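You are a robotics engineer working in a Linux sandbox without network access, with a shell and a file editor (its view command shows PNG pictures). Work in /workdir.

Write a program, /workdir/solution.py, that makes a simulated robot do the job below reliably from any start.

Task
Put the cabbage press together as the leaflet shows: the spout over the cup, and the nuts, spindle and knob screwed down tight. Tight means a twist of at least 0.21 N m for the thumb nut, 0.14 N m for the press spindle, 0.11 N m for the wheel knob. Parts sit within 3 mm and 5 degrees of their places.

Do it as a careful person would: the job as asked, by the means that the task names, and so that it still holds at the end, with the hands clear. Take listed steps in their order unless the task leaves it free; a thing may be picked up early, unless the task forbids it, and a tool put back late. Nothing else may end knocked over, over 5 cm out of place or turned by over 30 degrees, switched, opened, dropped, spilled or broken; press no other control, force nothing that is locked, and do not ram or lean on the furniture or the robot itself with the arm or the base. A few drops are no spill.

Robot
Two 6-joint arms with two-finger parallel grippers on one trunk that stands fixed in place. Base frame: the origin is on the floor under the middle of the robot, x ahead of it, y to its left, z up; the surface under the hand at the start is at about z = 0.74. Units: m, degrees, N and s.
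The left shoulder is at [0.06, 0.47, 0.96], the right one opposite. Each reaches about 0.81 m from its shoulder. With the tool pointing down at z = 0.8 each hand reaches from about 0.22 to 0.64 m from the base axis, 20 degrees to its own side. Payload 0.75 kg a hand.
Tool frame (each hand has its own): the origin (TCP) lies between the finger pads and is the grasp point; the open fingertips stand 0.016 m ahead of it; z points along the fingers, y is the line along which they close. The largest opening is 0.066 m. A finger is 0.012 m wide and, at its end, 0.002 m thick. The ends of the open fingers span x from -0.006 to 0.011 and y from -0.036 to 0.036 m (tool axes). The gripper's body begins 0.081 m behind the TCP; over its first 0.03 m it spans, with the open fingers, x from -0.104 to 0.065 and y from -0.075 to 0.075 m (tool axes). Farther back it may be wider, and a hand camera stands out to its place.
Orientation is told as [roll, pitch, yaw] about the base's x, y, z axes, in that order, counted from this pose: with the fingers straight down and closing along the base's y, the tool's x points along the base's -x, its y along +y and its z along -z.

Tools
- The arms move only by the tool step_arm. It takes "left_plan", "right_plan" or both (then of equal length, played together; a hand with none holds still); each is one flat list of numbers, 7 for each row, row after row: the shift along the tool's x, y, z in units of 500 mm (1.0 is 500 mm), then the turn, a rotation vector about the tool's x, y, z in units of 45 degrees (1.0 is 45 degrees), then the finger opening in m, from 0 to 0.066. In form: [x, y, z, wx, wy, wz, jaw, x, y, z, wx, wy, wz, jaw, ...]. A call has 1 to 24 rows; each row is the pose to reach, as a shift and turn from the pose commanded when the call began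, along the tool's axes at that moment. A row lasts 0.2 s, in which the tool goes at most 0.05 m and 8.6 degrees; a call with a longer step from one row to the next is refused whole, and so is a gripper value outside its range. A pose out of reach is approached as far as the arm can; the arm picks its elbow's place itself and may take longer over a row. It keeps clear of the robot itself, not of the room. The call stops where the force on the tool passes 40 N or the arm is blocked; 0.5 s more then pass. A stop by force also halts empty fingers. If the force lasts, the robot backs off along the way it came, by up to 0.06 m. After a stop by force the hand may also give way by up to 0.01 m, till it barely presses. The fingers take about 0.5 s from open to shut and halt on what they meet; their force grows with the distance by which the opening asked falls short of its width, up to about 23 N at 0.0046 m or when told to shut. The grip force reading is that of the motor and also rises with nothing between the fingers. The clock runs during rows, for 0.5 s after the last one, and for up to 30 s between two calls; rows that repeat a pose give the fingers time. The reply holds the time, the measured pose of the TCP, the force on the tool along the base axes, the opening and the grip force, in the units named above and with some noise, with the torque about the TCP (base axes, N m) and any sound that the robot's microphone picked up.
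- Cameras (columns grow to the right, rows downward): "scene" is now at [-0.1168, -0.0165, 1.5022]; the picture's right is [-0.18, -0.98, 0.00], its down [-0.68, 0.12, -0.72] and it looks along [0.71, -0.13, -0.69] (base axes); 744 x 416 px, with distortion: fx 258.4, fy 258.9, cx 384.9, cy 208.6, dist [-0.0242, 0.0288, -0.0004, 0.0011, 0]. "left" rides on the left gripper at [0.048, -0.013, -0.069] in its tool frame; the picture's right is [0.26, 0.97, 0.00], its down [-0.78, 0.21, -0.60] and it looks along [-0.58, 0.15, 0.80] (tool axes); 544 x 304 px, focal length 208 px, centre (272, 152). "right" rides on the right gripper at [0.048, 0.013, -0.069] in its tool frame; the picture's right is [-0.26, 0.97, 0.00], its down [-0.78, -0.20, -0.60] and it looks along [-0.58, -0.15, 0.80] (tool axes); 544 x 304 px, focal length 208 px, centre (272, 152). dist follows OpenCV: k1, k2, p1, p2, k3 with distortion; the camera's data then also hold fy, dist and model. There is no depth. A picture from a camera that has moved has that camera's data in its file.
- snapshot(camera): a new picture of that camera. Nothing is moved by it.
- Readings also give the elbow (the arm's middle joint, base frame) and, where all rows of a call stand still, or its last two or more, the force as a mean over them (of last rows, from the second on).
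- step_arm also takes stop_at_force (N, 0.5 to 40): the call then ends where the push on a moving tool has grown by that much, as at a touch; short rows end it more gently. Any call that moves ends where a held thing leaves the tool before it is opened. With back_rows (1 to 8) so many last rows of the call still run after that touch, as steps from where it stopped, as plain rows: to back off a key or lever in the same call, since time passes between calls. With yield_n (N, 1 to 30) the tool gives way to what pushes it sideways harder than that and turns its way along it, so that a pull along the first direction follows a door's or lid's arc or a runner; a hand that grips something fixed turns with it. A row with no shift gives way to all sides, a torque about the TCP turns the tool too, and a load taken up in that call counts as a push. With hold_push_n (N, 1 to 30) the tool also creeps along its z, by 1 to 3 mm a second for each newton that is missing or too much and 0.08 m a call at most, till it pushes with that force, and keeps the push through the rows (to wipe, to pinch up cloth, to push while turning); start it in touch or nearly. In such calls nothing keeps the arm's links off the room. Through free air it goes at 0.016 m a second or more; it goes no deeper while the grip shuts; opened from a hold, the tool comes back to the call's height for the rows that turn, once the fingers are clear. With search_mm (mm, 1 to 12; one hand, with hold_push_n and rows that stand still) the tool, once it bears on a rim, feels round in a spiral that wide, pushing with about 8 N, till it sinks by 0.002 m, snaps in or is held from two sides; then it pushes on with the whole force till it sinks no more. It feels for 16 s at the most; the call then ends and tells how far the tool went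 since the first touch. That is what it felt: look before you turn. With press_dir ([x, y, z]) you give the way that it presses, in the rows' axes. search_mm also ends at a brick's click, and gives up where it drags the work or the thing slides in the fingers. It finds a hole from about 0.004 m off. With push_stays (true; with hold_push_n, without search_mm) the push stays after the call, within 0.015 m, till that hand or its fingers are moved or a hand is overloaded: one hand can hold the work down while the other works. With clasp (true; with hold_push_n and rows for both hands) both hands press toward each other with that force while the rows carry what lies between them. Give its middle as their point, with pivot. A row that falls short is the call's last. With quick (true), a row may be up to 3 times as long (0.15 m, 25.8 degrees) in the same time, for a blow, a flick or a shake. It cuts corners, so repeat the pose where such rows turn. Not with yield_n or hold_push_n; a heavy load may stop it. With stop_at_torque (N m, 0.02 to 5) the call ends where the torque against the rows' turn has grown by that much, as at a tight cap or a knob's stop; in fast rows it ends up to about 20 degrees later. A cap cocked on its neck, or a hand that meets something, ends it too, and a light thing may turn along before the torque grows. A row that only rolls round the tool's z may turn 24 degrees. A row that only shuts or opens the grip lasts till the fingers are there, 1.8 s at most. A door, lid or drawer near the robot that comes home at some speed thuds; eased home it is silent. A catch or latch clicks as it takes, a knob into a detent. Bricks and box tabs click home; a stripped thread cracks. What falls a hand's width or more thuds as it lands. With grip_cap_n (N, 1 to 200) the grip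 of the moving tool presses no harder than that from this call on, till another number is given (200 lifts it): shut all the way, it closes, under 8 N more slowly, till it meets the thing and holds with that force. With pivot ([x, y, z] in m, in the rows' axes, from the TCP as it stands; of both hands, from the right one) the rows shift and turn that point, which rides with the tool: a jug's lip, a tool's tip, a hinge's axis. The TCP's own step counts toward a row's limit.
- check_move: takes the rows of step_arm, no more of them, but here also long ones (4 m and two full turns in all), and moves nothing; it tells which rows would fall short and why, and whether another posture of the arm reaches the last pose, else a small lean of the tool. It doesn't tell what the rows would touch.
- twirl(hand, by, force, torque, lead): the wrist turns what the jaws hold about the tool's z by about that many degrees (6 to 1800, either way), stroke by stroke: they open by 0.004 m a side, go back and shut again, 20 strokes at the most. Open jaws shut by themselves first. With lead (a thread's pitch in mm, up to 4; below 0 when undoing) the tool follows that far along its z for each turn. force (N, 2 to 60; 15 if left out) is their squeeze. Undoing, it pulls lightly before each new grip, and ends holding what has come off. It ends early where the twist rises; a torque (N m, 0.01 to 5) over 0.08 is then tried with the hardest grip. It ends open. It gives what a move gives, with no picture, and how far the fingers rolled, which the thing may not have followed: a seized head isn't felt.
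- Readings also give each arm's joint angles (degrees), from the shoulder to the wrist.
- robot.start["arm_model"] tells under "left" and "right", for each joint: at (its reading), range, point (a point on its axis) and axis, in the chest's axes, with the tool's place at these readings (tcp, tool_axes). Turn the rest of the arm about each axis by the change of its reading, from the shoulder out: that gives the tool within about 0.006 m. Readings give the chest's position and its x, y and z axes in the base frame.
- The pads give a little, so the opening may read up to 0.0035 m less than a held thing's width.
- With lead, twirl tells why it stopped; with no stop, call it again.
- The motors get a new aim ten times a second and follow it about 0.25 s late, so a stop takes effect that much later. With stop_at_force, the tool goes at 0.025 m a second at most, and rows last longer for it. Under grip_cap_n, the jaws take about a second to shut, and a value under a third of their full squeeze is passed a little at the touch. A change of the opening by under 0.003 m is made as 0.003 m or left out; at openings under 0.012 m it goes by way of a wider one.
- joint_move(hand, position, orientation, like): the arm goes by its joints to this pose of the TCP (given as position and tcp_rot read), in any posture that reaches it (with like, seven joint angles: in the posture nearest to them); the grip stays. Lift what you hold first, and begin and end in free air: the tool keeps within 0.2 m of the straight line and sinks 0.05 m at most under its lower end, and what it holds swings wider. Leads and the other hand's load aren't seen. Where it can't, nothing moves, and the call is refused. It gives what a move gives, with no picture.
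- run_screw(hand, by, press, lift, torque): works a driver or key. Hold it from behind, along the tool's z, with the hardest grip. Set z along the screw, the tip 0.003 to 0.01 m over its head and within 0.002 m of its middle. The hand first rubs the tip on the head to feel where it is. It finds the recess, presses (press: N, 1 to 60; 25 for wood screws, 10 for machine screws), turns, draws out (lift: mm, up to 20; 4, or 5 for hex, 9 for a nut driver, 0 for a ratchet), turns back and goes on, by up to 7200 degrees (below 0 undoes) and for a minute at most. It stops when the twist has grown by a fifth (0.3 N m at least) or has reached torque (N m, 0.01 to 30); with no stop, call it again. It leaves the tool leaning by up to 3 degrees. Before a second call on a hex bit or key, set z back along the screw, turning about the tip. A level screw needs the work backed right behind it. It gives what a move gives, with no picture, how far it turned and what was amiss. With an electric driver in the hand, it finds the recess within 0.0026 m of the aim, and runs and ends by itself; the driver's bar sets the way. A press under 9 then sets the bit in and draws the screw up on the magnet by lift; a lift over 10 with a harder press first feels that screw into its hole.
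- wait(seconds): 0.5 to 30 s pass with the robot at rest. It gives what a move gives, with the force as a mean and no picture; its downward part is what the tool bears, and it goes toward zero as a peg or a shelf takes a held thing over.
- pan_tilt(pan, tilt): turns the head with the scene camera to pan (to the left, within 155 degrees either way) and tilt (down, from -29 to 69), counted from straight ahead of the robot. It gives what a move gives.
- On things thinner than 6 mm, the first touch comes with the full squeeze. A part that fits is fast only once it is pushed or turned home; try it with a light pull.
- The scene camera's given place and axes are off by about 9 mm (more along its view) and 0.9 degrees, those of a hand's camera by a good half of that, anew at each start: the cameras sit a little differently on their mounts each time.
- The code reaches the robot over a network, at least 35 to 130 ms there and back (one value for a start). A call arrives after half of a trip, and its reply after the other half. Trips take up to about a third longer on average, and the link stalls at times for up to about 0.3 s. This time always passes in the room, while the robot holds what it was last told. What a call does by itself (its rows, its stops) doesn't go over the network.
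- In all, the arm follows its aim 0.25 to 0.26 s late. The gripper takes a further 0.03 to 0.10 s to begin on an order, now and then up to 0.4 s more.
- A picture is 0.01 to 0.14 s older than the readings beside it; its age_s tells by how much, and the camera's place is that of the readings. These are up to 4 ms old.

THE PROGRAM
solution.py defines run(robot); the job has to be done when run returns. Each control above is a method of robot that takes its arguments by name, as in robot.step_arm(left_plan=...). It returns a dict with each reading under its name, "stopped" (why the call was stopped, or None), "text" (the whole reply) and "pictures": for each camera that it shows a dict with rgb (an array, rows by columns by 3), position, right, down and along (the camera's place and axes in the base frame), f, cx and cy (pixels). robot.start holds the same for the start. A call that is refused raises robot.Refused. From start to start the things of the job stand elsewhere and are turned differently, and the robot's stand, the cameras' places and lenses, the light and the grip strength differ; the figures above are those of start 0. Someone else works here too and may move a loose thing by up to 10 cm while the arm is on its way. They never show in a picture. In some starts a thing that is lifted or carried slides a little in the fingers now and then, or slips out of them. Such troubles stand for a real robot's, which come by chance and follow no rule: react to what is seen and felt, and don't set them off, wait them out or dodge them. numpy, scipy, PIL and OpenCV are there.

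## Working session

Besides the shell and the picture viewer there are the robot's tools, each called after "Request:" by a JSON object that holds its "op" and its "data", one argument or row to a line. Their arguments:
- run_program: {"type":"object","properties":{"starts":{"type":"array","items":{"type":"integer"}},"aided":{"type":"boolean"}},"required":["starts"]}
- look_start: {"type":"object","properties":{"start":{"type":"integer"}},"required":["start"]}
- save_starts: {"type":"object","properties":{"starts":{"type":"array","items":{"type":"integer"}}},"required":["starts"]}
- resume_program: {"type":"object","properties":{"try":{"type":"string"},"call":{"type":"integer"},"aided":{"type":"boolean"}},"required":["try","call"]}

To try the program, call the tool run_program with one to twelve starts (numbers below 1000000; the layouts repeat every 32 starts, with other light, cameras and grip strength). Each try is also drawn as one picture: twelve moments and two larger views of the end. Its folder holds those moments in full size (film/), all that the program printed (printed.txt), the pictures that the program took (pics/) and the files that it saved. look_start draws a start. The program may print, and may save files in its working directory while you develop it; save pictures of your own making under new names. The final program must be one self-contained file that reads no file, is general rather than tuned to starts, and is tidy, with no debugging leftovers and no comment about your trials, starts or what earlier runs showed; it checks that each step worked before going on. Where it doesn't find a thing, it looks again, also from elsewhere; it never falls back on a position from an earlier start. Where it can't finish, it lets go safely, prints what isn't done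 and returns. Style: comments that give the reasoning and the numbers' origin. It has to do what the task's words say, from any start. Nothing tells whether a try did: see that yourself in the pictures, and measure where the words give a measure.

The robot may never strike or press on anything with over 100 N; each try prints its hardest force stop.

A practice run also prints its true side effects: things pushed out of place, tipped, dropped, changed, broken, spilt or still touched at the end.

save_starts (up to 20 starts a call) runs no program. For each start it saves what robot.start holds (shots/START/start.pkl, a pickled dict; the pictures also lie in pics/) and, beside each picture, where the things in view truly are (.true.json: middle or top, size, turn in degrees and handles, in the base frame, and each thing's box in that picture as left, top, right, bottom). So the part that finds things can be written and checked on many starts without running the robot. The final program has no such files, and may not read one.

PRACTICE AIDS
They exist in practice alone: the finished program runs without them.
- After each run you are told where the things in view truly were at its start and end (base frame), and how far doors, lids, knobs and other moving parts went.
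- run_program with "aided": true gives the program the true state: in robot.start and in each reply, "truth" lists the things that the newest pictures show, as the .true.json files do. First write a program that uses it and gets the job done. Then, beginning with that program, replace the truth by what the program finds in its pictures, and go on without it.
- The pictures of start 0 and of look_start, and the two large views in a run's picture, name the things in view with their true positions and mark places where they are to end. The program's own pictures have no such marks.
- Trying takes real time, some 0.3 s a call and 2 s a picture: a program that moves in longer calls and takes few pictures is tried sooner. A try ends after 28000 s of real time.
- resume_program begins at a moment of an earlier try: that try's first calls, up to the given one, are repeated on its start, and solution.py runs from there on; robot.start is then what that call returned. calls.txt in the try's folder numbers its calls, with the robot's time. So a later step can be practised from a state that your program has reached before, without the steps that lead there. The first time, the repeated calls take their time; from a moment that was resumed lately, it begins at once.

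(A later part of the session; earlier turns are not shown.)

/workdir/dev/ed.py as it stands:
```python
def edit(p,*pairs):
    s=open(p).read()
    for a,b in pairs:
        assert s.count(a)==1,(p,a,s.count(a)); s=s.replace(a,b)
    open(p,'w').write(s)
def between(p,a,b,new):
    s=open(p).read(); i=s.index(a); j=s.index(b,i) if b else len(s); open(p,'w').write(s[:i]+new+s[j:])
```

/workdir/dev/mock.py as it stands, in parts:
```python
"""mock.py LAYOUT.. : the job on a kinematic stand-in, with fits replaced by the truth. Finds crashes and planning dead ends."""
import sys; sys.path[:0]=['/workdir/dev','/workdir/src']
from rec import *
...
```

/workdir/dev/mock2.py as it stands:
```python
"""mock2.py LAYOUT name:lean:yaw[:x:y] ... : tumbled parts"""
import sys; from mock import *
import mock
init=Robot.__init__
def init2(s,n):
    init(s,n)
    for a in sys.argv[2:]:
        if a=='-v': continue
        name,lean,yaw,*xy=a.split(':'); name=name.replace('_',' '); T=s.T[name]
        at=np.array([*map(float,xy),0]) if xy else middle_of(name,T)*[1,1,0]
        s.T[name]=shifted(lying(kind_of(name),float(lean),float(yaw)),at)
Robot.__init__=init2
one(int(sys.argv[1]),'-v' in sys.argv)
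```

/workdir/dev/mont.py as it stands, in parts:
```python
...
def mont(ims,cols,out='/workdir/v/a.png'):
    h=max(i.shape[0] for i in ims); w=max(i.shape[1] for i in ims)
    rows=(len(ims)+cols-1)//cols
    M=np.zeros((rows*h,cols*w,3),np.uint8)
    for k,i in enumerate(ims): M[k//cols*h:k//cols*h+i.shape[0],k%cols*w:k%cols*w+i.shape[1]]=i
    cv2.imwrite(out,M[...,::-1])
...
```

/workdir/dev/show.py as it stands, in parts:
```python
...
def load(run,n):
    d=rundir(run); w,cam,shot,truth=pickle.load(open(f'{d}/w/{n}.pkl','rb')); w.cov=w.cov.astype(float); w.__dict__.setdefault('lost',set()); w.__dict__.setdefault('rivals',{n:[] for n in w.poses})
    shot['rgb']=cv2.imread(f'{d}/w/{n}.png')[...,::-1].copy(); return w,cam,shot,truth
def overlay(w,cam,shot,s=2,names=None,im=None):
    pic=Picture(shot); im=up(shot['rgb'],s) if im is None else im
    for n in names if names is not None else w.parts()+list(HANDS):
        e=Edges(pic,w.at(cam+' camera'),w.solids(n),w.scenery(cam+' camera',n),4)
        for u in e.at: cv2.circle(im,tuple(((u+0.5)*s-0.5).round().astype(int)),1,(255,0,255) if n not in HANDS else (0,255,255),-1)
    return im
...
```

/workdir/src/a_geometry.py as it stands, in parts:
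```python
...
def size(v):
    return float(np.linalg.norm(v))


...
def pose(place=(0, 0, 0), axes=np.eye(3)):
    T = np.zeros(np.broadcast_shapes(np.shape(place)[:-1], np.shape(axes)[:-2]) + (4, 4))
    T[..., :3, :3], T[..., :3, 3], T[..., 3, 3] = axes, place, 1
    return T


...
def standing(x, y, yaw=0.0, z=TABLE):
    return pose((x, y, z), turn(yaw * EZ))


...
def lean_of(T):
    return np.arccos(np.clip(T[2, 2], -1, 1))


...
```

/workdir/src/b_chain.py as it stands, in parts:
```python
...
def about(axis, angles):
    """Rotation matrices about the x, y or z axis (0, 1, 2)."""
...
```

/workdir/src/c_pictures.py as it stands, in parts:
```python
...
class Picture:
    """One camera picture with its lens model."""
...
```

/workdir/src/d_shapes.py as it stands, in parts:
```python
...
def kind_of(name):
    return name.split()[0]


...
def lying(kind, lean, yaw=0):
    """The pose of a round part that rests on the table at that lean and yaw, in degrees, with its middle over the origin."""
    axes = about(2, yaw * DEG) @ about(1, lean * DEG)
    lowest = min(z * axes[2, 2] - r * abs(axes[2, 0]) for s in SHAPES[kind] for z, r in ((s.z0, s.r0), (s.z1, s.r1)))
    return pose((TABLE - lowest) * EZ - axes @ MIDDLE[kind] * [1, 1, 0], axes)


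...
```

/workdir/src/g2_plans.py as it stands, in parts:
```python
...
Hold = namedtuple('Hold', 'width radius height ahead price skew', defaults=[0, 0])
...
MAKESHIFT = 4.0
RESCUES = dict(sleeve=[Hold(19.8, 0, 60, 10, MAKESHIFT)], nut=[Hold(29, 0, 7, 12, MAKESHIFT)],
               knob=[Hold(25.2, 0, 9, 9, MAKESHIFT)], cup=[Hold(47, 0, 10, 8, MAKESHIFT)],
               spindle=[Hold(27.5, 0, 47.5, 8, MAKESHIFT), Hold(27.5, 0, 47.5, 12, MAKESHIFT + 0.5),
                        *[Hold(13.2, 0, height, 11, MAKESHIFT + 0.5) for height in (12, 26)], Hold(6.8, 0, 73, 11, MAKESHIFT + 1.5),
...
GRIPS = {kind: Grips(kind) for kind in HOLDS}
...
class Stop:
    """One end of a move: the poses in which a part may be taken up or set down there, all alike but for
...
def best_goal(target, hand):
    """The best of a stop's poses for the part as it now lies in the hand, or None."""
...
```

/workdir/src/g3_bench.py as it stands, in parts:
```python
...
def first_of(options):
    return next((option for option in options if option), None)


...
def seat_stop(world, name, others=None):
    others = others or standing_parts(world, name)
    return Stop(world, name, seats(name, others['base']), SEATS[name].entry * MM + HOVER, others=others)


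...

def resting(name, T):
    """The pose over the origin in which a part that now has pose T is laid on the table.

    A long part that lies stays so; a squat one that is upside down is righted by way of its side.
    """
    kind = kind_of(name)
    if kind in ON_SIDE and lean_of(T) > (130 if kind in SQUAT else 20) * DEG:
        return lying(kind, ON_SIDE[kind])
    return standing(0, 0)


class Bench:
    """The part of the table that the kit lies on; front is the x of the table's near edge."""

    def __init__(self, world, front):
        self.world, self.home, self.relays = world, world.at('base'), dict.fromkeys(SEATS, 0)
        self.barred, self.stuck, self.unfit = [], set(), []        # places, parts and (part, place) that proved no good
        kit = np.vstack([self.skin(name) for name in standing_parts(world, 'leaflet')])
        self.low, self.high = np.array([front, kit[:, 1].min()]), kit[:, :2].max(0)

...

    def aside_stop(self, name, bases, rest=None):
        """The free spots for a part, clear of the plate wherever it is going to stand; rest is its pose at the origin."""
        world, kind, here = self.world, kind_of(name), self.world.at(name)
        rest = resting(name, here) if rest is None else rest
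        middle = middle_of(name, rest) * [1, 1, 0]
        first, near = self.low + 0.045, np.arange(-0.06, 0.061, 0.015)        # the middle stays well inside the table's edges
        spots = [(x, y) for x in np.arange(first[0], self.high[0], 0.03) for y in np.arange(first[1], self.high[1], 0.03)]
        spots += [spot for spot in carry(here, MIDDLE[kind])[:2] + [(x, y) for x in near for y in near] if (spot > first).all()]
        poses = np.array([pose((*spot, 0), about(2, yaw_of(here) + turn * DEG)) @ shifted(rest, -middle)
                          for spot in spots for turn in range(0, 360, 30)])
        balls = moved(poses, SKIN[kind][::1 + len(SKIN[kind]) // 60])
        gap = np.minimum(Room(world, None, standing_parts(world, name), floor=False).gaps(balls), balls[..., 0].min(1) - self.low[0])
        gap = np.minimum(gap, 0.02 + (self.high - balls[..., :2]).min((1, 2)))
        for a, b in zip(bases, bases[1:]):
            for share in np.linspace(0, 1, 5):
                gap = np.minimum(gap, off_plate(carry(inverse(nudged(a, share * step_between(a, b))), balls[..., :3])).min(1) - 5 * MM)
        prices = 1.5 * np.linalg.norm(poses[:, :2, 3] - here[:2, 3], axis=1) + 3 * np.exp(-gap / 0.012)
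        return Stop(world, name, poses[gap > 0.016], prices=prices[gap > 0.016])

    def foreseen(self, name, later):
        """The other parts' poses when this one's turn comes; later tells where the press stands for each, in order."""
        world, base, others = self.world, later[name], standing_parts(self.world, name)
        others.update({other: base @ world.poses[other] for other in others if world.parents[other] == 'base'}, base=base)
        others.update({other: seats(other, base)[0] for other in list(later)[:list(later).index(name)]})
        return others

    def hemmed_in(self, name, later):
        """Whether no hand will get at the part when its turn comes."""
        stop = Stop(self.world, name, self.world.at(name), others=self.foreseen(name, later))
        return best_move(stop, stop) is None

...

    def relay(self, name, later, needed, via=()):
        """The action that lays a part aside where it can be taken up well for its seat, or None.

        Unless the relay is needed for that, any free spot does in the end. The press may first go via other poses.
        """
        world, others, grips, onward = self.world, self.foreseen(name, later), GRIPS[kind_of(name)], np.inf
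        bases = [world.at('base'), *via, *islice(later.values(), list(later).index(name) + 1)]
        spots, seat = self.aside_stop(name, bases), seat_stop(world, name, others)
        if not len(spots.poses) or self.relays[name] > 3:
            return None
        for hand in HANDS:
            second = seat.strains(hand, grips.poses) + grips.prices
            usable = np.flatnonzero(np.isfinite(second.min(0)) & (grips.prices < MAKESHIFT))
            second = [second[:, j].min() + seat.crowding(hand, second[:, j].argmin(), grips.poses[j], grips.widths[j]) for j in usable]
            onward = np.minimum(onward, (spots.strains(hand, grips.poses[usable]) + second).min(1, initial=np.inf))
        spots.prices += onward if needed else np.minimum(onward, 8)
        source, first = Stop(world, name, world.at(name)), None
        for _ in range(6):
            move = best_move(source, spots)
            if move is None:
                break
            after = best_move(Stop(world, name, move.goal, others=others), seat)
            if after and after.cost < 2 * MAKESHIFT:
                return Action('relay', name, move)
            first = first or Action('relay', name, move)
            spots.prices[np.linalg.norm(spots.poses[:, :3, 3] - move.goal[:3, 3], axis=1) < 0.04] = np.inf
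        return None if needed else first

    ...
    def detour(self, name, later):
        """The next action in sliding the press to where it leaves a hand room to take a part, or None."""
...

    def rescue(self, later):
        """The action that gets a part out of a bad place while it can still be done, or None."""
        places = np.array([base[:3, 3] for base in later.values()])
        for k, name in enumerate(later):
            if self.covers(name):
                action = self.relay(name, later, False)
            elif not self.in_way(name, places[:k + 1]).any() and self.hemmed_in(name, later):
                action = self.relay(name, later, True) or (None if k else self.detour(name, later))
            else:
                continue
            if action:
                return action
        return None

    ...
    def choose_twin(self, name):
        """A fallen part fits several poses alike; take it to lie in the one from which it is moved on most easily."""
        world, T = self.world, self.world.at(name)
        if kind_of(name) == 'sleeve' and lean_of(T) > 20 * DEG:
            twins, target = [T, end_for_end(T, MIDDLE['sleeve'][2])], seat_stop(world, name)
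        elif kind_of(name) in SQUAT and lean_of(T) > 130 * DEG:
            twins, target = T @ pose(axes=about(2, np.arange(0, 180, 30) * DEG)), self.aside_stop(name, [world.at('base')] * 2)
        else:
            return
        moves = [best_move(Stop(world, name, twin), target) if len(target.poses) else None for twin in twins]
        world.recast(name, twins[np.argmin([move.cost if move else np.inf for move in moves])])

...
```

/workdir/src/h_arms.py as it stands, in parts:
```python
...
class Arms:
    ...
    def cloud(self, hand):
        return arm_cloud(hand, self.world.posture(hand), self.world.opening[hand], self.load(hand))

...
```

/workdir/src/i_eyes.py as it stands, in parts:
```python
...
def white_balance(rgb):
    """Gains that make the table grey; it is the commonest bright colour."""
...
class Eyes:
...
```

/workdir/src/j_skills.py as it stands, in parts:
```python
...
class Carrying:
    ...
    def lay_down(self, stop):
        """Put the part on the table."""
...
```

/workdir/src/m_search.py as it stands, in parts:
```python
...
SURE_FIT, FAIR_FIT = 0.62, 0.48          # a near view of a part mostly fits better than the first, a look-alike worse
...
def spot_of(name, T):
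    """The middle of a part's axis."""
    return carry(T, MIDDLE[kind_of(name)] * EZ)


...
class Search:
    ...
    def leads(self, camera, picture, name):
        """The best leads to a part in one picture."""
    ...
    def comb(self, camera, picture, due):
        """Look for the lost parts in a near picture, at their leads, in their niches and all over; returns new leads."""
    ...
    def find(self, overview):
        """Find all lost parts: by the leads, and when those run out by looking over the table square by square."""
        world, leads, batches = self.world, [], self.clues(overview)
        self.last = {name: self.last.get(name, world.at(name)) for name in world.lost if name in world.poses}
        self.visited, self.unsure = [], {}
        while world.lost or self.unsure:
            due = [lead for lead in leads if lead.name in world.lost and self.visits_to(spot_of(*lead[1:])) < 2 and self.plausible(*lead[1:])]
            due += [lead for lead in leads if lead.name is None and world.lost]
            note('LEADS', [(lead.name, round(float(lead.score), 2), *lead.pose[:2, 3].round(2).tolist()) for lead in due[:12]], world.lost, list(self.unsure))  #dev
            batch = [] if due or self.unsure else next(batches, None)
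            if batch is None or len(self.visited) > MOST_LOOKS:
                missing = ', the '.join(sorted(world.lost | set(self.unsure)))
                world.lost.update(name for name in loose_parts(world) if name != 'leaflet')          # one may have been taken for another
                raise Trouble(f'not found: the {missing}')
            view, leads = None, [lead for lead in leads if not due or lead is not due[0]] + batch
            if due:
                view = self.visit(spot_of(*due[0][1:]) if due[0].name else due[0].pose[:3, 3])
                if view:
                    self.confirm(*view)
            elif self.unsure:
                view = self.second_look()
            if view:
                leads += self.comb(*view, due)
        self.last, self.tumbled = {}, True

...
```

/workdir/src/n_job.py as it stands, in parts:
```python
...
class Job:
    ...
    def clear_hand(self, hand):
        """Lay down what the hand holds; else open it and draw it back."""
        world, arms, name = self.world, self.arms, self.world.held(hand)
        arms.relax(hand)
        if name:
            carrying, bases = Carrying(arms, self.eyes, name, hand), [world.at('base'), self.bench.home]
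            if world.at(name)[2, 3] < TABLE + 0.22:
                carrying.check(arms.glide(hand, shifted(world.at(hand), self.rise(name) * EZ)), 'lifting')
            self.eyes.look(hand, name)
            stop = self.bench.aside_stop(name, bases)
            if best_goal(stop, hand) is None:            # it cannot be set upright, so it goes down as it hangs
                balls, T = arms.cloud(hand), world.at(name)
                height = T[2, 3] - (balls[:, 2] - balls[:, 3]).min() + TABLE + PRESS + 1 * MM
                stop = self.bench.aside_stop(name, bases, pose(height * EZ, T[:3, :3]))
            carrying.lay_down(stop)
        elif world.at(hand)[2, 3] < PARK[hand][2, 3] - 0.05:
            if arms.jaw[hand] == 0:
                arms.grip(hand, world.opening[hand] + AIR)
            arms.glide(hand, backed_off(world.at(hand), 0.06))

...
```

```bash
cd /workdir/src; export OMP_NUM_THREADS=1 OPENBLAS_NUM_THREADS=1; cat > /tmp/e7.py <<'EOF'
import sys; sys.path.insert(0,'/workdir/dev')
from ed import *
p='/workdir/src/g2_plans.py'
edit(p,("""RESCUES = dict(sleeve=[Hold(19.8, 0, 60, 10, MAKESHIFT)], nut=[Hold(29, 0, 7, 12, MAKESHIFT)],
               knob=[Hold(25.2, 0, 9, 9, MAKESHIFT)], cup=[Hold(47, 0, 10, 8, MAKESHIFT)],
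""","""RESCUES = dict(sleeve=[Hold(19.8, 0, height, 11, MAKESHIFT) for height in (40, 60, 80)],
               nut=[Hold(29, 0, 7, 12, MAKESHIFT), Hold(15, 0, 7.5, 10, MAKESHIFT + 1, 90)],
               knob=[Hold(25.2, 0, 9, 9, MAKESHIFT), Hold(23, 0, 11.5, 10, MAKESHIFT + 1, 90)],
               cup=[Hold(47, 0, 10, 8, MAKESHIFT), Hold(26, 0, 13, 5, MAKESHIFT + 1, 90)],
"""))
p='/workdir/src/g3_bench.py'
between(p,"def resting(name, T):","class Bench",'''def restings(name, T):
    """The poses over the origin in which a part that now has pose T may be laid on the table, the better first.

    A long part that lies stays so; a squat one that is upside down is righted by way of its side.
    """
    kind = kind_of(name)
    if kind not in ON_SIDE or lean_of(T) < 20 * DEG:
        return [standing(0, 0)]
    return [standing(0, 0)] * (kind in SQUAT and bool(lean_of(T) < 130 * DEG)) + [lying(kind, ON_SIDE[kind])]


''')
edit(p,("""    def aside_stop(self, name, bases, rest=None):
""","""    def aside_stop(self, name, bases, rest):
"""),("        rest = resting(name, here) if rest is None else rest\n",""),
("""    def relay(self, name, later, needed, via=()):
        \"\"\"The action that lays a part aside where it can be taken up well for its seat, or None.

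        Unless the relay is needed for that, any free spot does in the end. The press may first go via other poses.
        \"\"\"
        world, others, grips, onward = self.world, self.foreseen(name, later), GRIPS[kind_of(name)], np.inf
        bases = [world.at('base'), *via, *islice(later.values(), list(later).index(name) + 1)]
        spots, seat = self.aside_stop(name, bases), seat_stop(world, name, others)
        if not len(spots.poses) or self.relays[name] > 3:
            return None
""","""    def relay(self, name, later, needed, via=()):
        \"\"\"The action that lays a part aside where it can be taken up well for its seat, or None.

        Unless the relay is needed for that, any free spot does in the end. The press may first go via other poses.
        \"\"\"
        bases = [self.world.at('base'), *via, *islice(later.values(), list(later).index(name) + 1)]
        stops = (self.aside_stop(name, bases, rest) for rest in restings(name, self.world.at(name)) if self.relays[name] < 5)
        return first_of(self.relay_to(spots, self.foreseen(name, later), needed) for spots in stops if len(spots.poses))

    def relay_to(self, spots, others, needed):
        world, name = self.world, spots.name
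        grips, seat, onward = GRIPS[kind_of(name)], seat_stop(world, name, others), np.inf
"""),
("""    def rescue(self, later):
""","""    def make_room(self, name, later):
        \"\"\"The action that takes away a neighbour which keeps the hands from a part, or None.\"\"\"
        near = [other for other in later if other != name and size((self.world.at(other) - self.world.at(name))[:2, 3]) < 0.22]
        return first_of(self.relay(other, later, False) for other in near if not self.hemmed_in(name, later, other))

    def rescue(self, later):
"""),
("""    def hemmed_in(self, name, later):
        \"\"\"Whether no hand will get at the part when its turn comes.\"\"\"
        stop = Stop(self.world, name, self.world.at(name), others=self.foreseen(name, later))
""","""    def hemmed_in(self, name, later, gone=None):
        \"\"\"Whether no hand will get at the part when its turn comes, even with another one gone.\"\"\"
        others = {other: T for other, T in self.foreseen(name, later).items() if other != gone}
        stop = Stop(self.world, name, self.world.at(name), others=others)
"""),
("(None if k else self.detour(name, later))","(None if k else self.detour(name, later) or self.make_room(name, later))"),
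("""            twins, target = T @ pose(axes=about(2, np.arange(0, 180, 30) * DEG)), self.aside_stop(name, [world.at('base')] * 2)
""","""            twins = T @ pose(axes=about(2, np.arange(0, 180, 30) * DEG))
            target = self.aside_stop(name, [world.at('base')] * 2, *restings(name, T))
"""))
p='/workdir/src/n_job.py'
between(p,"            stop = self.bench.aside_stop(name, bases)\n","        elif world.at(hand)[2, 3] < PARK",'''            # If it cannot be set down as it should rest, it goes down as it hangs.
            balls, T = arms.cloud(hand), world.at(name)
            hanging = pose((T[2, 3] - (balls[:, 2] - balls[:, 3]).min() + TABLE + PRESS + 1 * MM) * EZ, T[:3, :3])
            stops = [self.bench.aside_stop(name, bases, rest) for rest in [*restings(name, T), hanging]]
            carrying.lay_down(next((stop for stop in stops if best_goal(stop, hand) is not None), stops[-1]))
''')
EOF
python3 /tmp/e7.py; grep -n "resting(" *.py ../dev/*.py; cd ../dev
(timeout 570 python3 mock2.py 19 cup:180:0 nut_left:180:0 nut_right:90:40 knob:180:0 > /tmp/m1.txt 2>&1 &) ; timeout 550 python3 mock2.py 21 cup:87:30 nut_left:90:100 nut_right:180:40 knob:90:0 sleeve_right:90:20:0.42:-0.36 > /tmp/m2.txt 2>&1; sleep 20; tail -n 12 /tmp/m1.txt /tmp/m2.txt | cut -c1-600
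```

```text
../dev/det.py:34:    R=resting('spindle',pose(axes=about(1,1.4))) if kind=='spindle' else standing(0,0)
==> /tmp/m1.txt <==
Trouble: the grip on the nut right is 0 mm wide.
Trouble: the grip on the nut right is 0 mm wide.
Trouble: the grip on the nut right is 0 mm wide.
Trouble: the grip on the nut right is 0 mm wide.
Trouble: the grip on the nut right is 0 mm wide.
Not done: the nut right is not in; the spindle is not in; the wheel is not in; the knob is not in.
19 ~plr:r1.0 ~cup:l9.0 cup:l2.2 pan:l0.2 bat:l0.1 plr:l0.4 ~bem:r0.9 >>(0.40,0.04) slt:r1.0 slt:r2.8 bem:r0.5 ~nut:l8.5 nut:l2.3 ~nut:l8.7 ~nut:l8.7 ~nut:l8.7 ~nut:l8.7 ~nut:l8.7 >>(0.54,0.10) | INCOMPLETE t=617 gap=-7@t=560 cpu=99

==> /tmp/m2.txt <==
All parts are in and screwed down.
21 cup:l2.3 pan:l0.2 bat:l-0.0 plr:l0.4 ~nut:r2.8 >>(0.36,0.03) slt:r6.3 slt:r1.6 bem:r0.1 nut:r2.2 ~nut:r8.9 nut:r4.0 spe:r3.3 whl:r0.2 knb:l2.1 >>(0.49,0.06) | done t=909 gap=-7@t=170 cpu=81
```

```bash
cd /workdir/dev; export OMP_NUM_THREADS=1 OPENBLAS_NUM_THREADS=1; cat > off.py <<'EOF'
"""off.py RUN name N [N..] [-u] : searches saved pictures for a part as if it were lost (tumbled unless -u)"""
import sys,types; from show import *
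from m_search import *
a=[x for x in sys.argv[1:] if not x.startswith('-')]; name=a[1].replace('_',' '); ims=[]
for n in a[2:]:
    w,cam,shot,truth=load(a[0],n); arms=types.SimpleNamespace(world=w); e=Eyes(arms); s=Search(arms,e); pic=Picture(shot,white_balance(shot['rgb']))
    b=w.at('base')[:3,3]; s.area=(.24,-.45),(.78,.55); s.tumbled='-u' not in sys.argv; s.bar=SURE_FIT; w.lost.add(name); w.parents[name]=None; t=time.time()
    print('---',n,cam,[(t['name'],t['centre'],t['yaw'],t['tilt']) for t in truth or [] if kind_of(name) in t['name']])
    if cam=='scene':
        print([(round(l.score,2),spot_of(name,l.pose).round(3).tolist(),round(lean_of(l.pose)/DEG)) for l in s.leads(cam,pic,name)])
    else:
        w.lost={name}; f=s.comb(cam,pic,[]); print('leads',[(round(l.score,2),spot_of(name,l.pose).round(3).tolist(),round(lean_of(l.pose)/DEG)) for l in f])
        print('FOUND' if name not in w.lost else 'not found',spot_of(name,w.at(name)),round(lean_of(w.at(name))/DEG),w.at(name)[:3,2].round(2),'cpu',round(time.time()-t,1))
    ims.append(overlay(w,cam,shot,1.5,[name] if name not in w.lost else []))
mont(ims,min(2,len(ims)))
EOF
python3 off.py 057_start179 sleeve_right 262 264 267 298 301 304 2>&1 | cut -c1-260
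```

```text
--- 262 scene [('column sleeve', [0.614, -0.05, 0.812], -75.0, 0), ('column sleeve', [0.539, -0.141, 0.76], -74.0, 80)]
[(np.float64(0.5), [0.7, 0.101, 0.75], 90), (np.float64(0.47), [0.687, 0.236, 0.75], 90), (np.float64(0.47), [0.704, 0.035, 0.75], 90), (np.float64(0.35), [0.428, 0.141, 0.8], 0), (np.float64(0.32), [0.712, 0.043, 0.8], 0)]
--- 264 right [('column sleeve', [0.614, -0.05, 0.812], -75.0, 0), ('column sleeve', [0.539, -0.141, 0.76], -74.0, 80)]
        prove sleeve right: q=0.15 d=0.15 c=0.37 n=62 [ 0.624 -0.115  0.812] -76 lean 0 x 0.0 
        prove sleeve right: q=0.49 d=0.49 c=0.51 n=58 [0.716 0.034 0.801] 0 lean 0 x 0.4 
        prove sleeve right: q=0.26 d=0.26 c=0.33 n=59 [0.731 0.036 0.8  ] 0 lean 0 x 0.17 
        prove sleeve right: q=0.46 d=0.46 c=0.44 n=74 [0.715 0.009 0.8  ] 0 lean 0 x 0.44 
leads [(np.float64(0.55), [0.718, 0.012, 0.75], 90), (np.float64(0.41), [0.736, -0.181, 0.8], 0), (np.float64(0.4), [0.775, -0.328, 0.75], 90)]
not found [ 0.759 -0.353  0.75 ] 90 [-0.34  0.94  0.  ] cpu 2.7
--- 267 right [('column sleeve', [0.614, -0.05, 0.812], -75.0, 0), ('column sleeve', [0.539, -0.141, 0.76], -74.0, 80)]
        prove sleeve right: q=0.22 d=0.22 c=0.60 n=84 [ 0.625 -0.102  0.812] -75 lean 0 x 0.04 
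        prove sleeve right: q=0.11 d=0.11 c=0.88 n=32 [ 0.585 -0.041  0.75 ] -67 lean 90 x 0.0 
        prove sleeve right: q=0.34 d=0.29 c=0.55 n=62 [0.474 0.048 0.8  ] 0 lean 0 x 0.04 
        prove sleeve right: q=0.38 d=0.38 c=0.41 n=65 [0.484 0.008 0.801] 0 lean 0 x 0.33 
        prove sleeve right: q=0.77 d=0.29 c=0.80 n=57 [0.475 0.016 0.751] 136 lean 90 x 0.04 
        prove sleeve right: q=0.68 d=0.38 c=0.75 n=61 [0.474 0.062 0.75 ] 128 lean 90 x 0.13 
        prove sleeve right: q=0.78 d=0.29 c=0.75 n=57 [0.474 0.015 0.749] -4 lean 90 x 0.04 
        prove sleeve right: q=0.19 d=0.19 c=0.46 n=66 [ 0.521 -0.067  0.8  ] 0 lean 0 x 0.11 
        prove sleeve right: q=0.22 d=0.22 c=0.35 n=41 [ 0.504 -0.086  0.801] 0 lean 0 x 0.04 
leads [(np.float64(0.36), [0.611, -0.011, 0.8], 0), (np.float64(0.36), [0.478, 0.045, 0.75], 90), (np.float64(0.35), [0.54, -0.093, 0.75], 90)]
not found [ 0.535 -0.101  0.75 ] 90 [-0.98  0.17  0.  ] cpu 7.3
--- 298 left [('column sleeve', [0.614, -0.05, 0.812], -75.0, 0), ('column sleeve', [0.539, -0.141, 0.76], -74.0, 80)]
        prove sleeve right: q=0.38 d=0.38 c=0.43 n=44 [0.687 0.37  0.8  ] 0 lean 0 x 0.26 
        prove sleeve right: q=0.10 d=0.10 c=0.43 n=39 [0.693 0.398 0.8  ] 0 lean 0 x 0.06 
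        prove sleeve right: q=0.51 d=0.51 c=0.52 n=66 [0.725 0.337 0.801] 0 lean 0 x 0.39 
        prove sleeve right: q=0.18 d=0.18 c=0.35 n=31 [0.64  0.251 0.799] 0 lean 0 x 0.1 
leads [(np.float64(0.44), [0.54, -0.136, 0.75], 90), (np.float64(0.42), [0.697, 0.371, 0.75], 90), (np.float64(0.42), [0.657, 0.25, 0.75], 90)]
not found [0.648 0.264 0.762] 91 [ 0.54  0.84 -0.02] cpu 6.0
--- 301 right [('column sleeve', [0.614, -0.05, 0.812], -75.0, 0), ('column sleeve', [0.539, -0.141, 0.76], -74.0, 80)]
        prove sleeve right: q=0.17 d=0.17 c=0.46 n=48 [ 0.591 -0.414  0.75 ] -26 lean 90 x 0.07 
        prove sleeve right: q=0.41 d=0.41 c=0.38 n=31 [ 0.484 -0.425  0.75 ] 30 lean 90 x 0.28 
        prove sleeve right: q=0.05 d=0.05 c=0.29 n=34 [ 0.493 -0.44   0.75 ] 75 lean 90 x 0.02 
leads [(np.float64(0.4), [0.31, -0.211, 0.75], 90), (np.float64(0.32), [0.577, -0.43, 0.75], 90), (np.float64(0.27), [0.464, -0.41, 0.75], 90)]
not found [ 0.492 -0.44   0.75 ] 90 [-0.5   0.87  0.  ] cpu 3.5
--- 304 right [('column sleeve', [0.614, -0.05, 0.812], -75.0, 0), ('column sleeve', [0.539, -0.141, 0.76], -74.0, 80)]
        prove sleeve right: q=0.80 d=0.80 c=0.82 n=34 [0.71  0.147 0.802] 0 lean 0 x 0.68 
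        prove sleeve right: q=0.75 d=0.73 c=0.70 n=33 [0.72  0.127 0.8  ] 0 lean 0 x 0.48 
        prove sleeve right: q=0.84 d=0.51 c=0.47 n=29 [0.677 0.163 0.757] 24 lean 103 x 0.26 askew
        prove sleeve right: q=1.15 d=1.07 c=0.49 n=31 [0.696 0.143 0.755] 44 lean 92 x 0.82 askew
leads [(np.float64(0.38), [0.701, 0.15, 0.75], 90)]
FOUND [0.696 0.143 0.754] 92 [-0.75  0.66 -0.03] cpu 5.3
```

```bash
cd /workdir/dev; python3 show.py 057_start179 262 264 267 298 301 304 -r; ls -la /workdir/v/a.png /workdir/dev/v/a.png 2>/dev/null
```

```text
-rw-r--r-- 1 agent agent 2988117 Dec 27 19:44 /workdir/v/a.png
```

View /workdir/v/a.png

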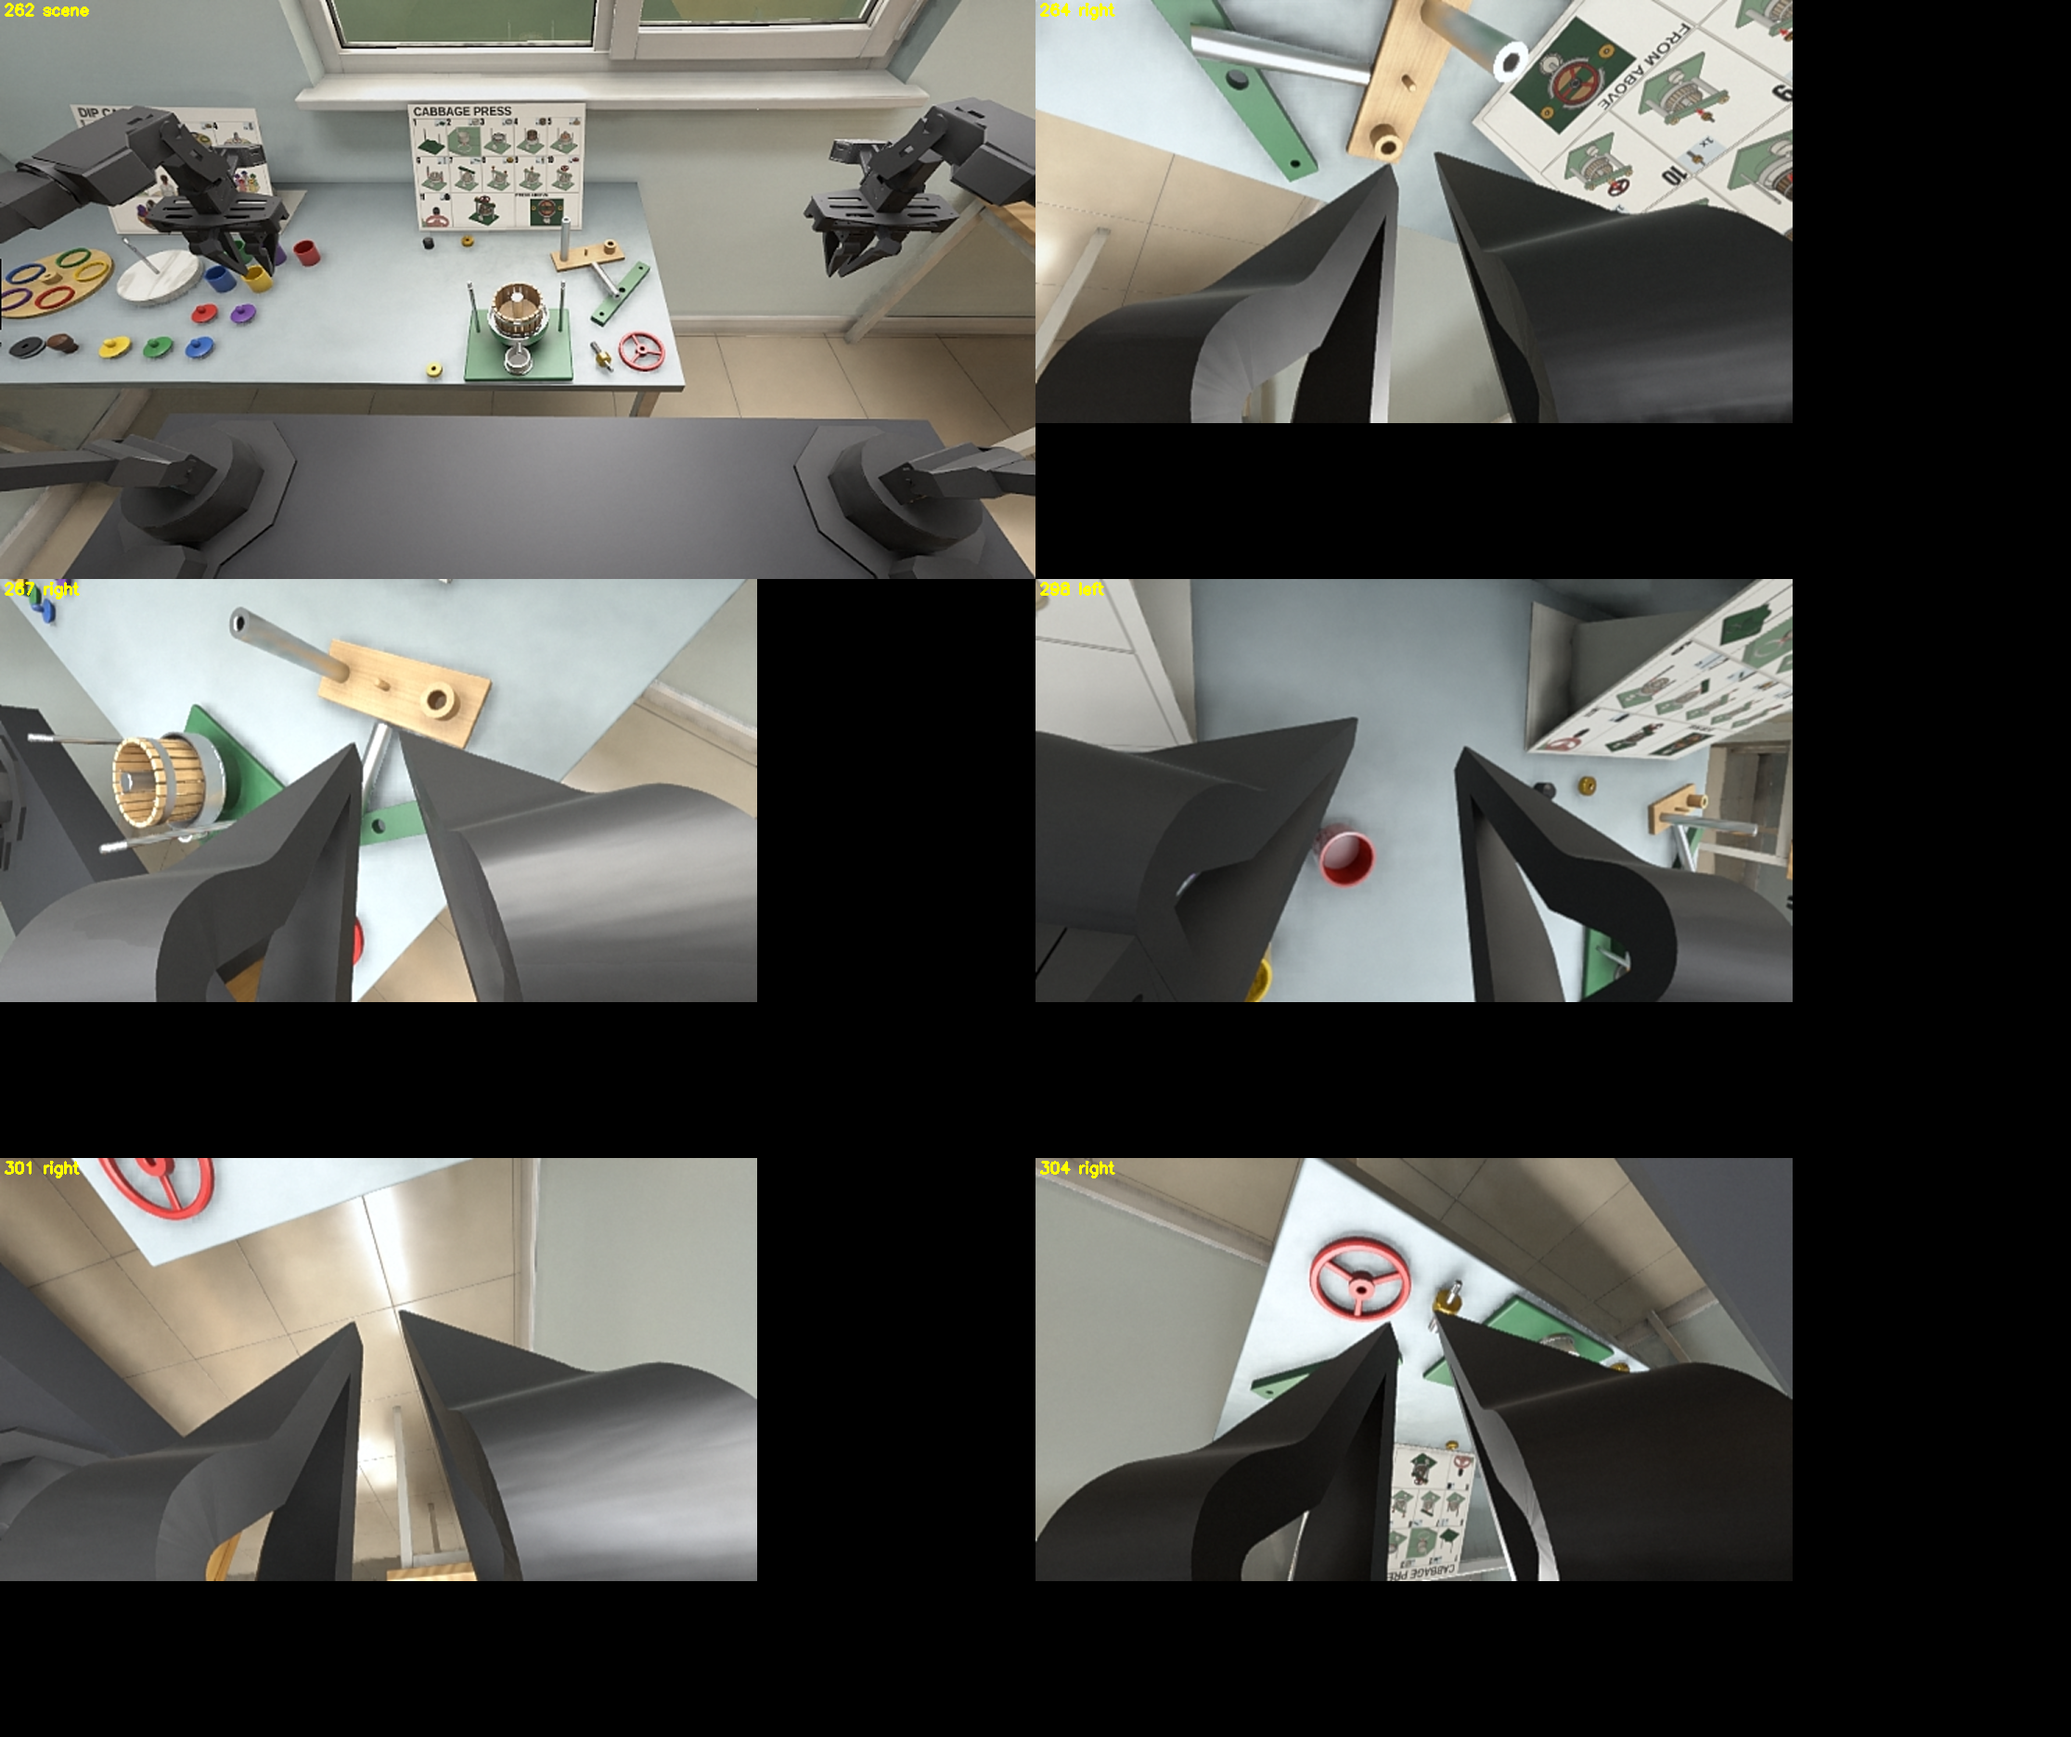

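```bash
cd /workdir; cat src/c_pictures.py
```

```text
from a_geometry import *

# ----------------------------------------------------------------------------
# Pictures: finding the edges that a part's model foretells.
# ----------------------------------------------------------------------------

# Tint of each stuff as (red - green, yellow - blue) over brightness, with the table as grey.
TINT = dict(green=(-0.12, 0.05), red=(0.30, 0.15), brass=(0.09, 0.30), wood=(0.08, 0.14))
# Which of two grey stuffs is the brighter, where that does not depend on reflections.
SHADE = dict(black=-1, finger=-1, hole=-1, table=0, green=0, red=0, brass=0, wood=0)


def tint_of(rgb):
    r, g, b = np.moveaxis(rgb, -1, 0)
    return np.stack([r - g, (r + g) / 2 - b], -1) / (r + g + b + 0.1)[..., None]


class Picture:
    """One camera picture with its lens model."""

    def __init__(self, shot, balance=(1, 1, 1)):
        self.rgb = (shot['rgb'] * np.asarray(balance) / 255).astype(np.float32)
        self.focal = np.array([shot['f'], shot.get('fy', shot['f'])])
        self.centre = np.array([shot['cx'], shot['cy']]) - 0.5      # pixel centres are whole numbers
        self.dist = np.array(shot.get('dist', np.zeros(5)), float)
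        self.extent = np.array(self.rgb.shape[1::-1])
        u, _, v = np.linalg.svd(np.array([shot['right'], shot['down'], shot['along']]).T)
        self.told = pose(shot['position'], u @ v)
        self.maps = {}

    def pixels(self, points):
        """Where points, given in the camera's axes, show."""
        xy = np.clip(points[..., :2] / np.maximum(points[..., 2:], 1e-3), -3, 3)
        if self.dist.any():
            k1, k2, p1, p2, k3 = self.dist
            x, y = xy[..., :1], xy[..., 1:]
            rr = x * x + y * y
            xy = xy * (1 + rr * (k1 + rr * (k2 + rr * k3))) + np.concatenate(
                [2 * p1 * x * y + p2 * (rr + 2 * x * x), p1 * (rr + 2 * y * y) + 2 * p2 * x * y], -1)
        return xy * self.focal + self.centre

    def rays(self, pixels):
        """Unit rays through pixels, in the camera's axes."""
        xy = (pixels - self.centre) / self.focal
        for _ in range(6 if self.dist.any() else 0):
            xy = xy + 0.8 * (pixels - self.pixels(np.c_[xy, np.ones(len(xy))])) / self.focal
        return unit(np.c_[xy, np.ones(len(xy))])

    def inside(self, pixels, border=3):
        return np.all((pixels > border) & (pixels < self.extent - 1 - border), -1)

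    def sample(self, pixels, image=None):
        image = self.rgb if image is None else image
        return np.stack([map_coordinates(image[..., k], [pixels[..., 1], pixels[..., 0]], order=1, mode='nearest')
                         for k in range(image.shape[2])], -1)

    def slopes(self, blur):
        """Gradients along x and y of the two tints and of log brightness, at one scale."""
        if blur not in self.maps:
            soft = cv2.GaussianBlur(self.rgb, (0, 0), 0.7)
            layers = cv2.GaussianBlur(np.dstack([tint_of(soft), np.log(soft.mean(2) + 0.06)]), (0, 0), blur)
            gain = 2.5 * np.hypot(blur, 1.0)                       # a step of 1 then peaks at about 1
            self.maps[blur] = np.concatenate([np.gradient(layers, axis=a) for a in (1, 0)], -1) * gain
        return self.maps[blur]

    def likeness(self, stuff):
        """For each pixel, from 0 to 1: how well its colour suits a stuff, against the table round it."""
        if 'table' not in self.maps:
            small = cv2.resize(np.clip(self.rgb * 255, 0, 255).astype(np.uint8), None, fx=0.25, fy=0.25, interpolation=cv2.INTER_AREA)
            around = cv2.resize(cv2.medianBlur(small, 25), tuple(self.extent)).astype(np.float32) / 255
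            own = tint_of(around)
            tint = tint_of(cv2.GaussianBlur(self.rgb, (0, 0), 0.6)) - own * (np.linalg.norm(own, axis=2, keepdims=True) < 0.035)
            light, strength = self.rgb.mean(2) / (around.mean(2) + 0.02), np.linalg.norm(tint, axis=2)
            grey, dark = np.exp(-(strength / 0.05) ** 2), np.clip((0.65 - light) / 0.25, 0, 1)
            self.maps.update(table=grey * (1 - dark), white=grey * (1 - dark), paper=grey * (1 - dark), black=grey ** 0.3 * dark,
                             steel=0.3 + 0.7 * grey, hole=0.5 + 0.5 * dark, finger=0.5 + 0.5 * dark)
            for name, hue in TINT.items():
                aside = np.arccos(np.clip(tint @ unit(np.array(hue)) / (strength + 1e-6), -1, 1))
                self.maps[name] = np.tanh(strength / (0.3 * size(hue))) * np.exp(-(aside / (35 * DEG)) ** 2)
        return self.maps[stuff]


def first_hits(solids, eye, rays):
    """For each ray the distance to the nearest of the (solid, pose) pairs, its index and face."""
    depth, which, face = np.full(len(rays), np.inf), np.full(len(rays), -1), np.zeros(len(rays), int)
    for k, (solid, T) in enumerate(solids):
        d, f = solid.cast(carry(inverse(T), eye), rays @ T[:3, :3])
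        nearer = d < depth
        depth[nearer], which[nearer], face[nearer] = d[nearer], k, f[nearer]
    return depth, which, face


class Edges:
    """The visible edge points of some solids, and what should lie on their two sides."""

    def __init__(self, picture, camera, own, others=(), spacing=5.0):
        self.picture, eye, to_camera = picture, camera[:3, 3], inverse(camera)
        points, tangents, lines, owners = [np.zeros((0, 3))], [np.zeros((0, 3))], [], []
        for k, (solid, T) in enumerate(own):
            step = spacing * max(size(T[:3, 3] - eye), 0.06) / picture.focal[0]
            for p, t in solid.outline(carry(inverse(T), eye), step):
                lines += [len(points)] * len(p)
                owners += [k] * len(p)
                points.append(carry(T, p))
                tangents.append(t @ T[:3, :3].T)
        points, tangents = np.vstack(points), np.vstack(tangents)
        local = carry(to_camera, points)
        at = picture.pixels(local)
        along = picture.pixels(carry(to_camera, points + 1e-4 * tangents)) - at
        # Lines seen nearly end-on are thinned out, so that the points lie evenly in the picture.
        gone = np.cumsum(np.minimum(np.linalg.norm(np.diff(at, axis=0, prepend=at[:1]), axis=1), spacing)) // (0.8 * spacing)
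        keep = (local[:, 2] > 0.015) & picture.inside(at) & (np.diff(gone, prepend=-1) > 0)
        points, at, normal = points[keep], at[keep], unit(along[keep])[:, ::-1] * [1, -1]
        lines, owners = np.array(lines, int)[keep], np.array(owners, int)[keep]

        # An edge shows if nothing hides it and the rays just beside it meet different faces.
        solids, reach = [*own, *others], np.linalg.norm(points - eye, axis=1)
        rays = picture.rays(np.vstack([at, at - normal, at + normal, at - 3 * normal, at + 3 * normal]))
        depth, which, face = (a.reshape(5, -1) for a in first_hits(solids, eye, rays @ camera[:3, :3].T))
        flank = np.array([k < len(own) and isinstance(s, Round) for k, (s, _) in enumerate(solids)] + [False])
        grazing = (which[1] != which[2]) & flank[which[0]] & (which[0] == owners) & (face[0] == 1)
        seen = depth[0] > reach - np.where(grazing, 4 * MM, 1.5 * MM)
        seen &= (which[1] != which[2]) | (face[1] != face[2])
        seen &= (which[1] == owners) | (which[2] == owners)
        seen &= np.all((which < len(own)) | (depth > reach - 3 * MM), 0)
        stuffs = np.array([s.stuff for s, _ in solids] + ['table'], object)[which[1:3]]
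        bored = np.array([0 < getattr(s, 'bore', 0) < 7 * MM for s, _ in solids] + [False])
        stuffs[bored[which[1:3]] & (face[1:3] == 2)] = 'hole'
        self.points, self.at, self.normal = points[seen], at[seen], normal[seen]
        self.lines, self.owners = lines[seen], owners[seen]
        self.stuffs = stuffs[:, seen]
        sides = list(zip(*self.stuffs))
        self.tint = np.array([np.subtract(TINT.get(b, (0, 0)), TINT.get(a, (0, 0))) * ('hole' not in (a, b))
                              for a, b in sides]).reshape(-1, 2)
        self.shade = np.array([SHADE[b] - SHADE[a] if a in SHADE and b in SHADE else 0 for a, b in sides])
        self.tinted = np.linalg.norm(self.tint, axis=1) > 0.05
        # Bare steel mirrors what is round it, so its upright faces often show no edge.
        mirror = (stuffs == 'steel') & (face[1:3] > 0)
        self.clear = np.where(mirror.any(0), 0.5, 1.0)[seen]

    def __len__(self):
        return len(self.points)

    def agreement(self, tint, shade):
        """From 0 to 1: how well steps in tint and log brightness suit each edge. Last axis: the edges."""
        by_tint = np.tanh(np.maximum((tint * unit(self.tint)).sum(-1), 0) / 0.06)
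        by_shade = np.tanh(np.where(self.shade == 0, np.abs(shade), np.maximum(shade * self.shade, 0)) / 0.25)
        return np.where(self.tinted, by_tint, np.maximum(by_shade, 0.7 * np.tanh(
            np.linalg.norm(tint, axis=-1) / 0.1) * (self.shade == 0)))

    def support(self, pixels, blur):
        """Mean agreement of the edges for many trial places at once (trials x edges x 2)."""
        u = np.clip(np.rint(pixels).astype(int), 0, self.picture.extent - 1)
        g = self.picture.slopes(blur)[u[..., 1], u[..., 0]]
        across = g[..., :3] * self.normal[:, :1] + g[..., 3:] * self.normal[:, 1:]
        along = g[..., :3] * self.normal[:, 1:] - g[..., 3:] * self.normal[:, :1]
        across = np.sign(across) * np.maximum(np.abs(across) - np.abs(along), 0)
        weight = np.where(self.tinted, 1.0, 0.6)
        return self.agreement(across[..., :2], across[..., 2]) @ weight / weight.sum()

    def colours(self, pixels):
        """How well the colours beside the edges suit the stuffs, each stuff counting alike, for many trial places."""
        beside = np.clip(np.rint(pixels[..., None, :, :] + np.multiply.outer((-1.5, 1.5), self.normal)).astype(int), 0, self.picture.extent - 1)
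        spots = {stuff: beside[..., self.stuffs == stuff, :] for stuff in set(self.stuffs.flat) if (self.stuffs == stuff).mean() > 0.08}
        return np.prod([self.picture.likeness(stuff)[u[..., 1], u[..., 0]].mean(-1) for stuff, u in spots.items()], 0)

    def measure(self, spread):
        """For each edge point, where the picture's edge lies along the normal (px) and how surely."""
        n = int(np.ceil(2.5 * spread + 2.5)) * 2
        offsets = np.arange(-n, n + 1) / 2
        line = self.at + offsets[:, None, None] * self.normal
        aside = self.normal[:, ::-1] * [1, -1]
        colour = sum(self.picture.sample(line + k * aside) for k in (-1, 0, 1)) / 3
        steep = np.linalg.norm(colour[4:-2] - colour[2:-4], axis=-1)
        before, after = colour[:-6], colour[6:]
        sure = self.agreement(tint_of(after) - tint_of(before),
                              np.log((after.mean(-1) + 0.06) / (before.mean(-1) + 0.06)))
        sure = (sure * np.tanh(steep / 0.04))[1:-1] * (steep[1:-1] >= steep[:-2]) * (steep[1:-1] > steep[2:])
        bend = np.minimum(steep[:-2] - 2 * steep[1:-1] + steep[2:], -1e-6)
        place = offsets[4:-4, None] + np.clip((steep[:-2] - steep[2:]) / bend / 4, -0.5, 0.5)
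        best = (sure * np.exp(-0.5 * (place / spread) ** 2)).argmax(0), np.arange(len(self))
        return place[best], sure[best]

    def motion(self, camera, origin):
        """How the pixels move (edges x 2 x 6) as the solids are nudged about origin."""
        to_camera = inverse(camera)
        flow = np.stack([self.picture.pixels(carry(to_camera, self.points + 1e-5 * e)) - self.at
                         for e in np.eye(3)], -1) / 1e-5
        return np.concatenate([flow, np.cross((self.points - origin)[:, None], flow)], -1)


def sweep(edges, motion, covariance, random):
    """The likeliest nudge of the solids, by ever narrower clouds of trials drawn from covariance."""
    values, vectors = np.linalg.eigh(covariance)
    root = vectors * np.sqrt(np.maximum(values, 0))
    flow = motion @ root
    mean, cloud = np.zeros(6), np.eye(6) * 1.3
    for count in (2500, 800, 600, 400, 400):
        width = np.sqrt(((flow @ cloud) ** 2).sum((1, 2)).mean())
        blur = 4 if width > 14 else 2 if width > 4 else 1
        trials = mean + np.r_[np.zeros((1, 6)), random.normal(size=(count, 6))] @ cloud.T
        score = edges.support(edges.at + np.einsum('eij,tj->tei', flow, trials), blur)
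        elite = trials[np.argsort(0.004 * (trials ** 2).sum(1) - score)[:max(count // 80, 10)]]
        mean = elite[0]
        cloud = np.linalg.cholesky(0.5 * np.cov(elite.T) + 0.08 * cloud @ cloud.T)
    return root @ mean
```

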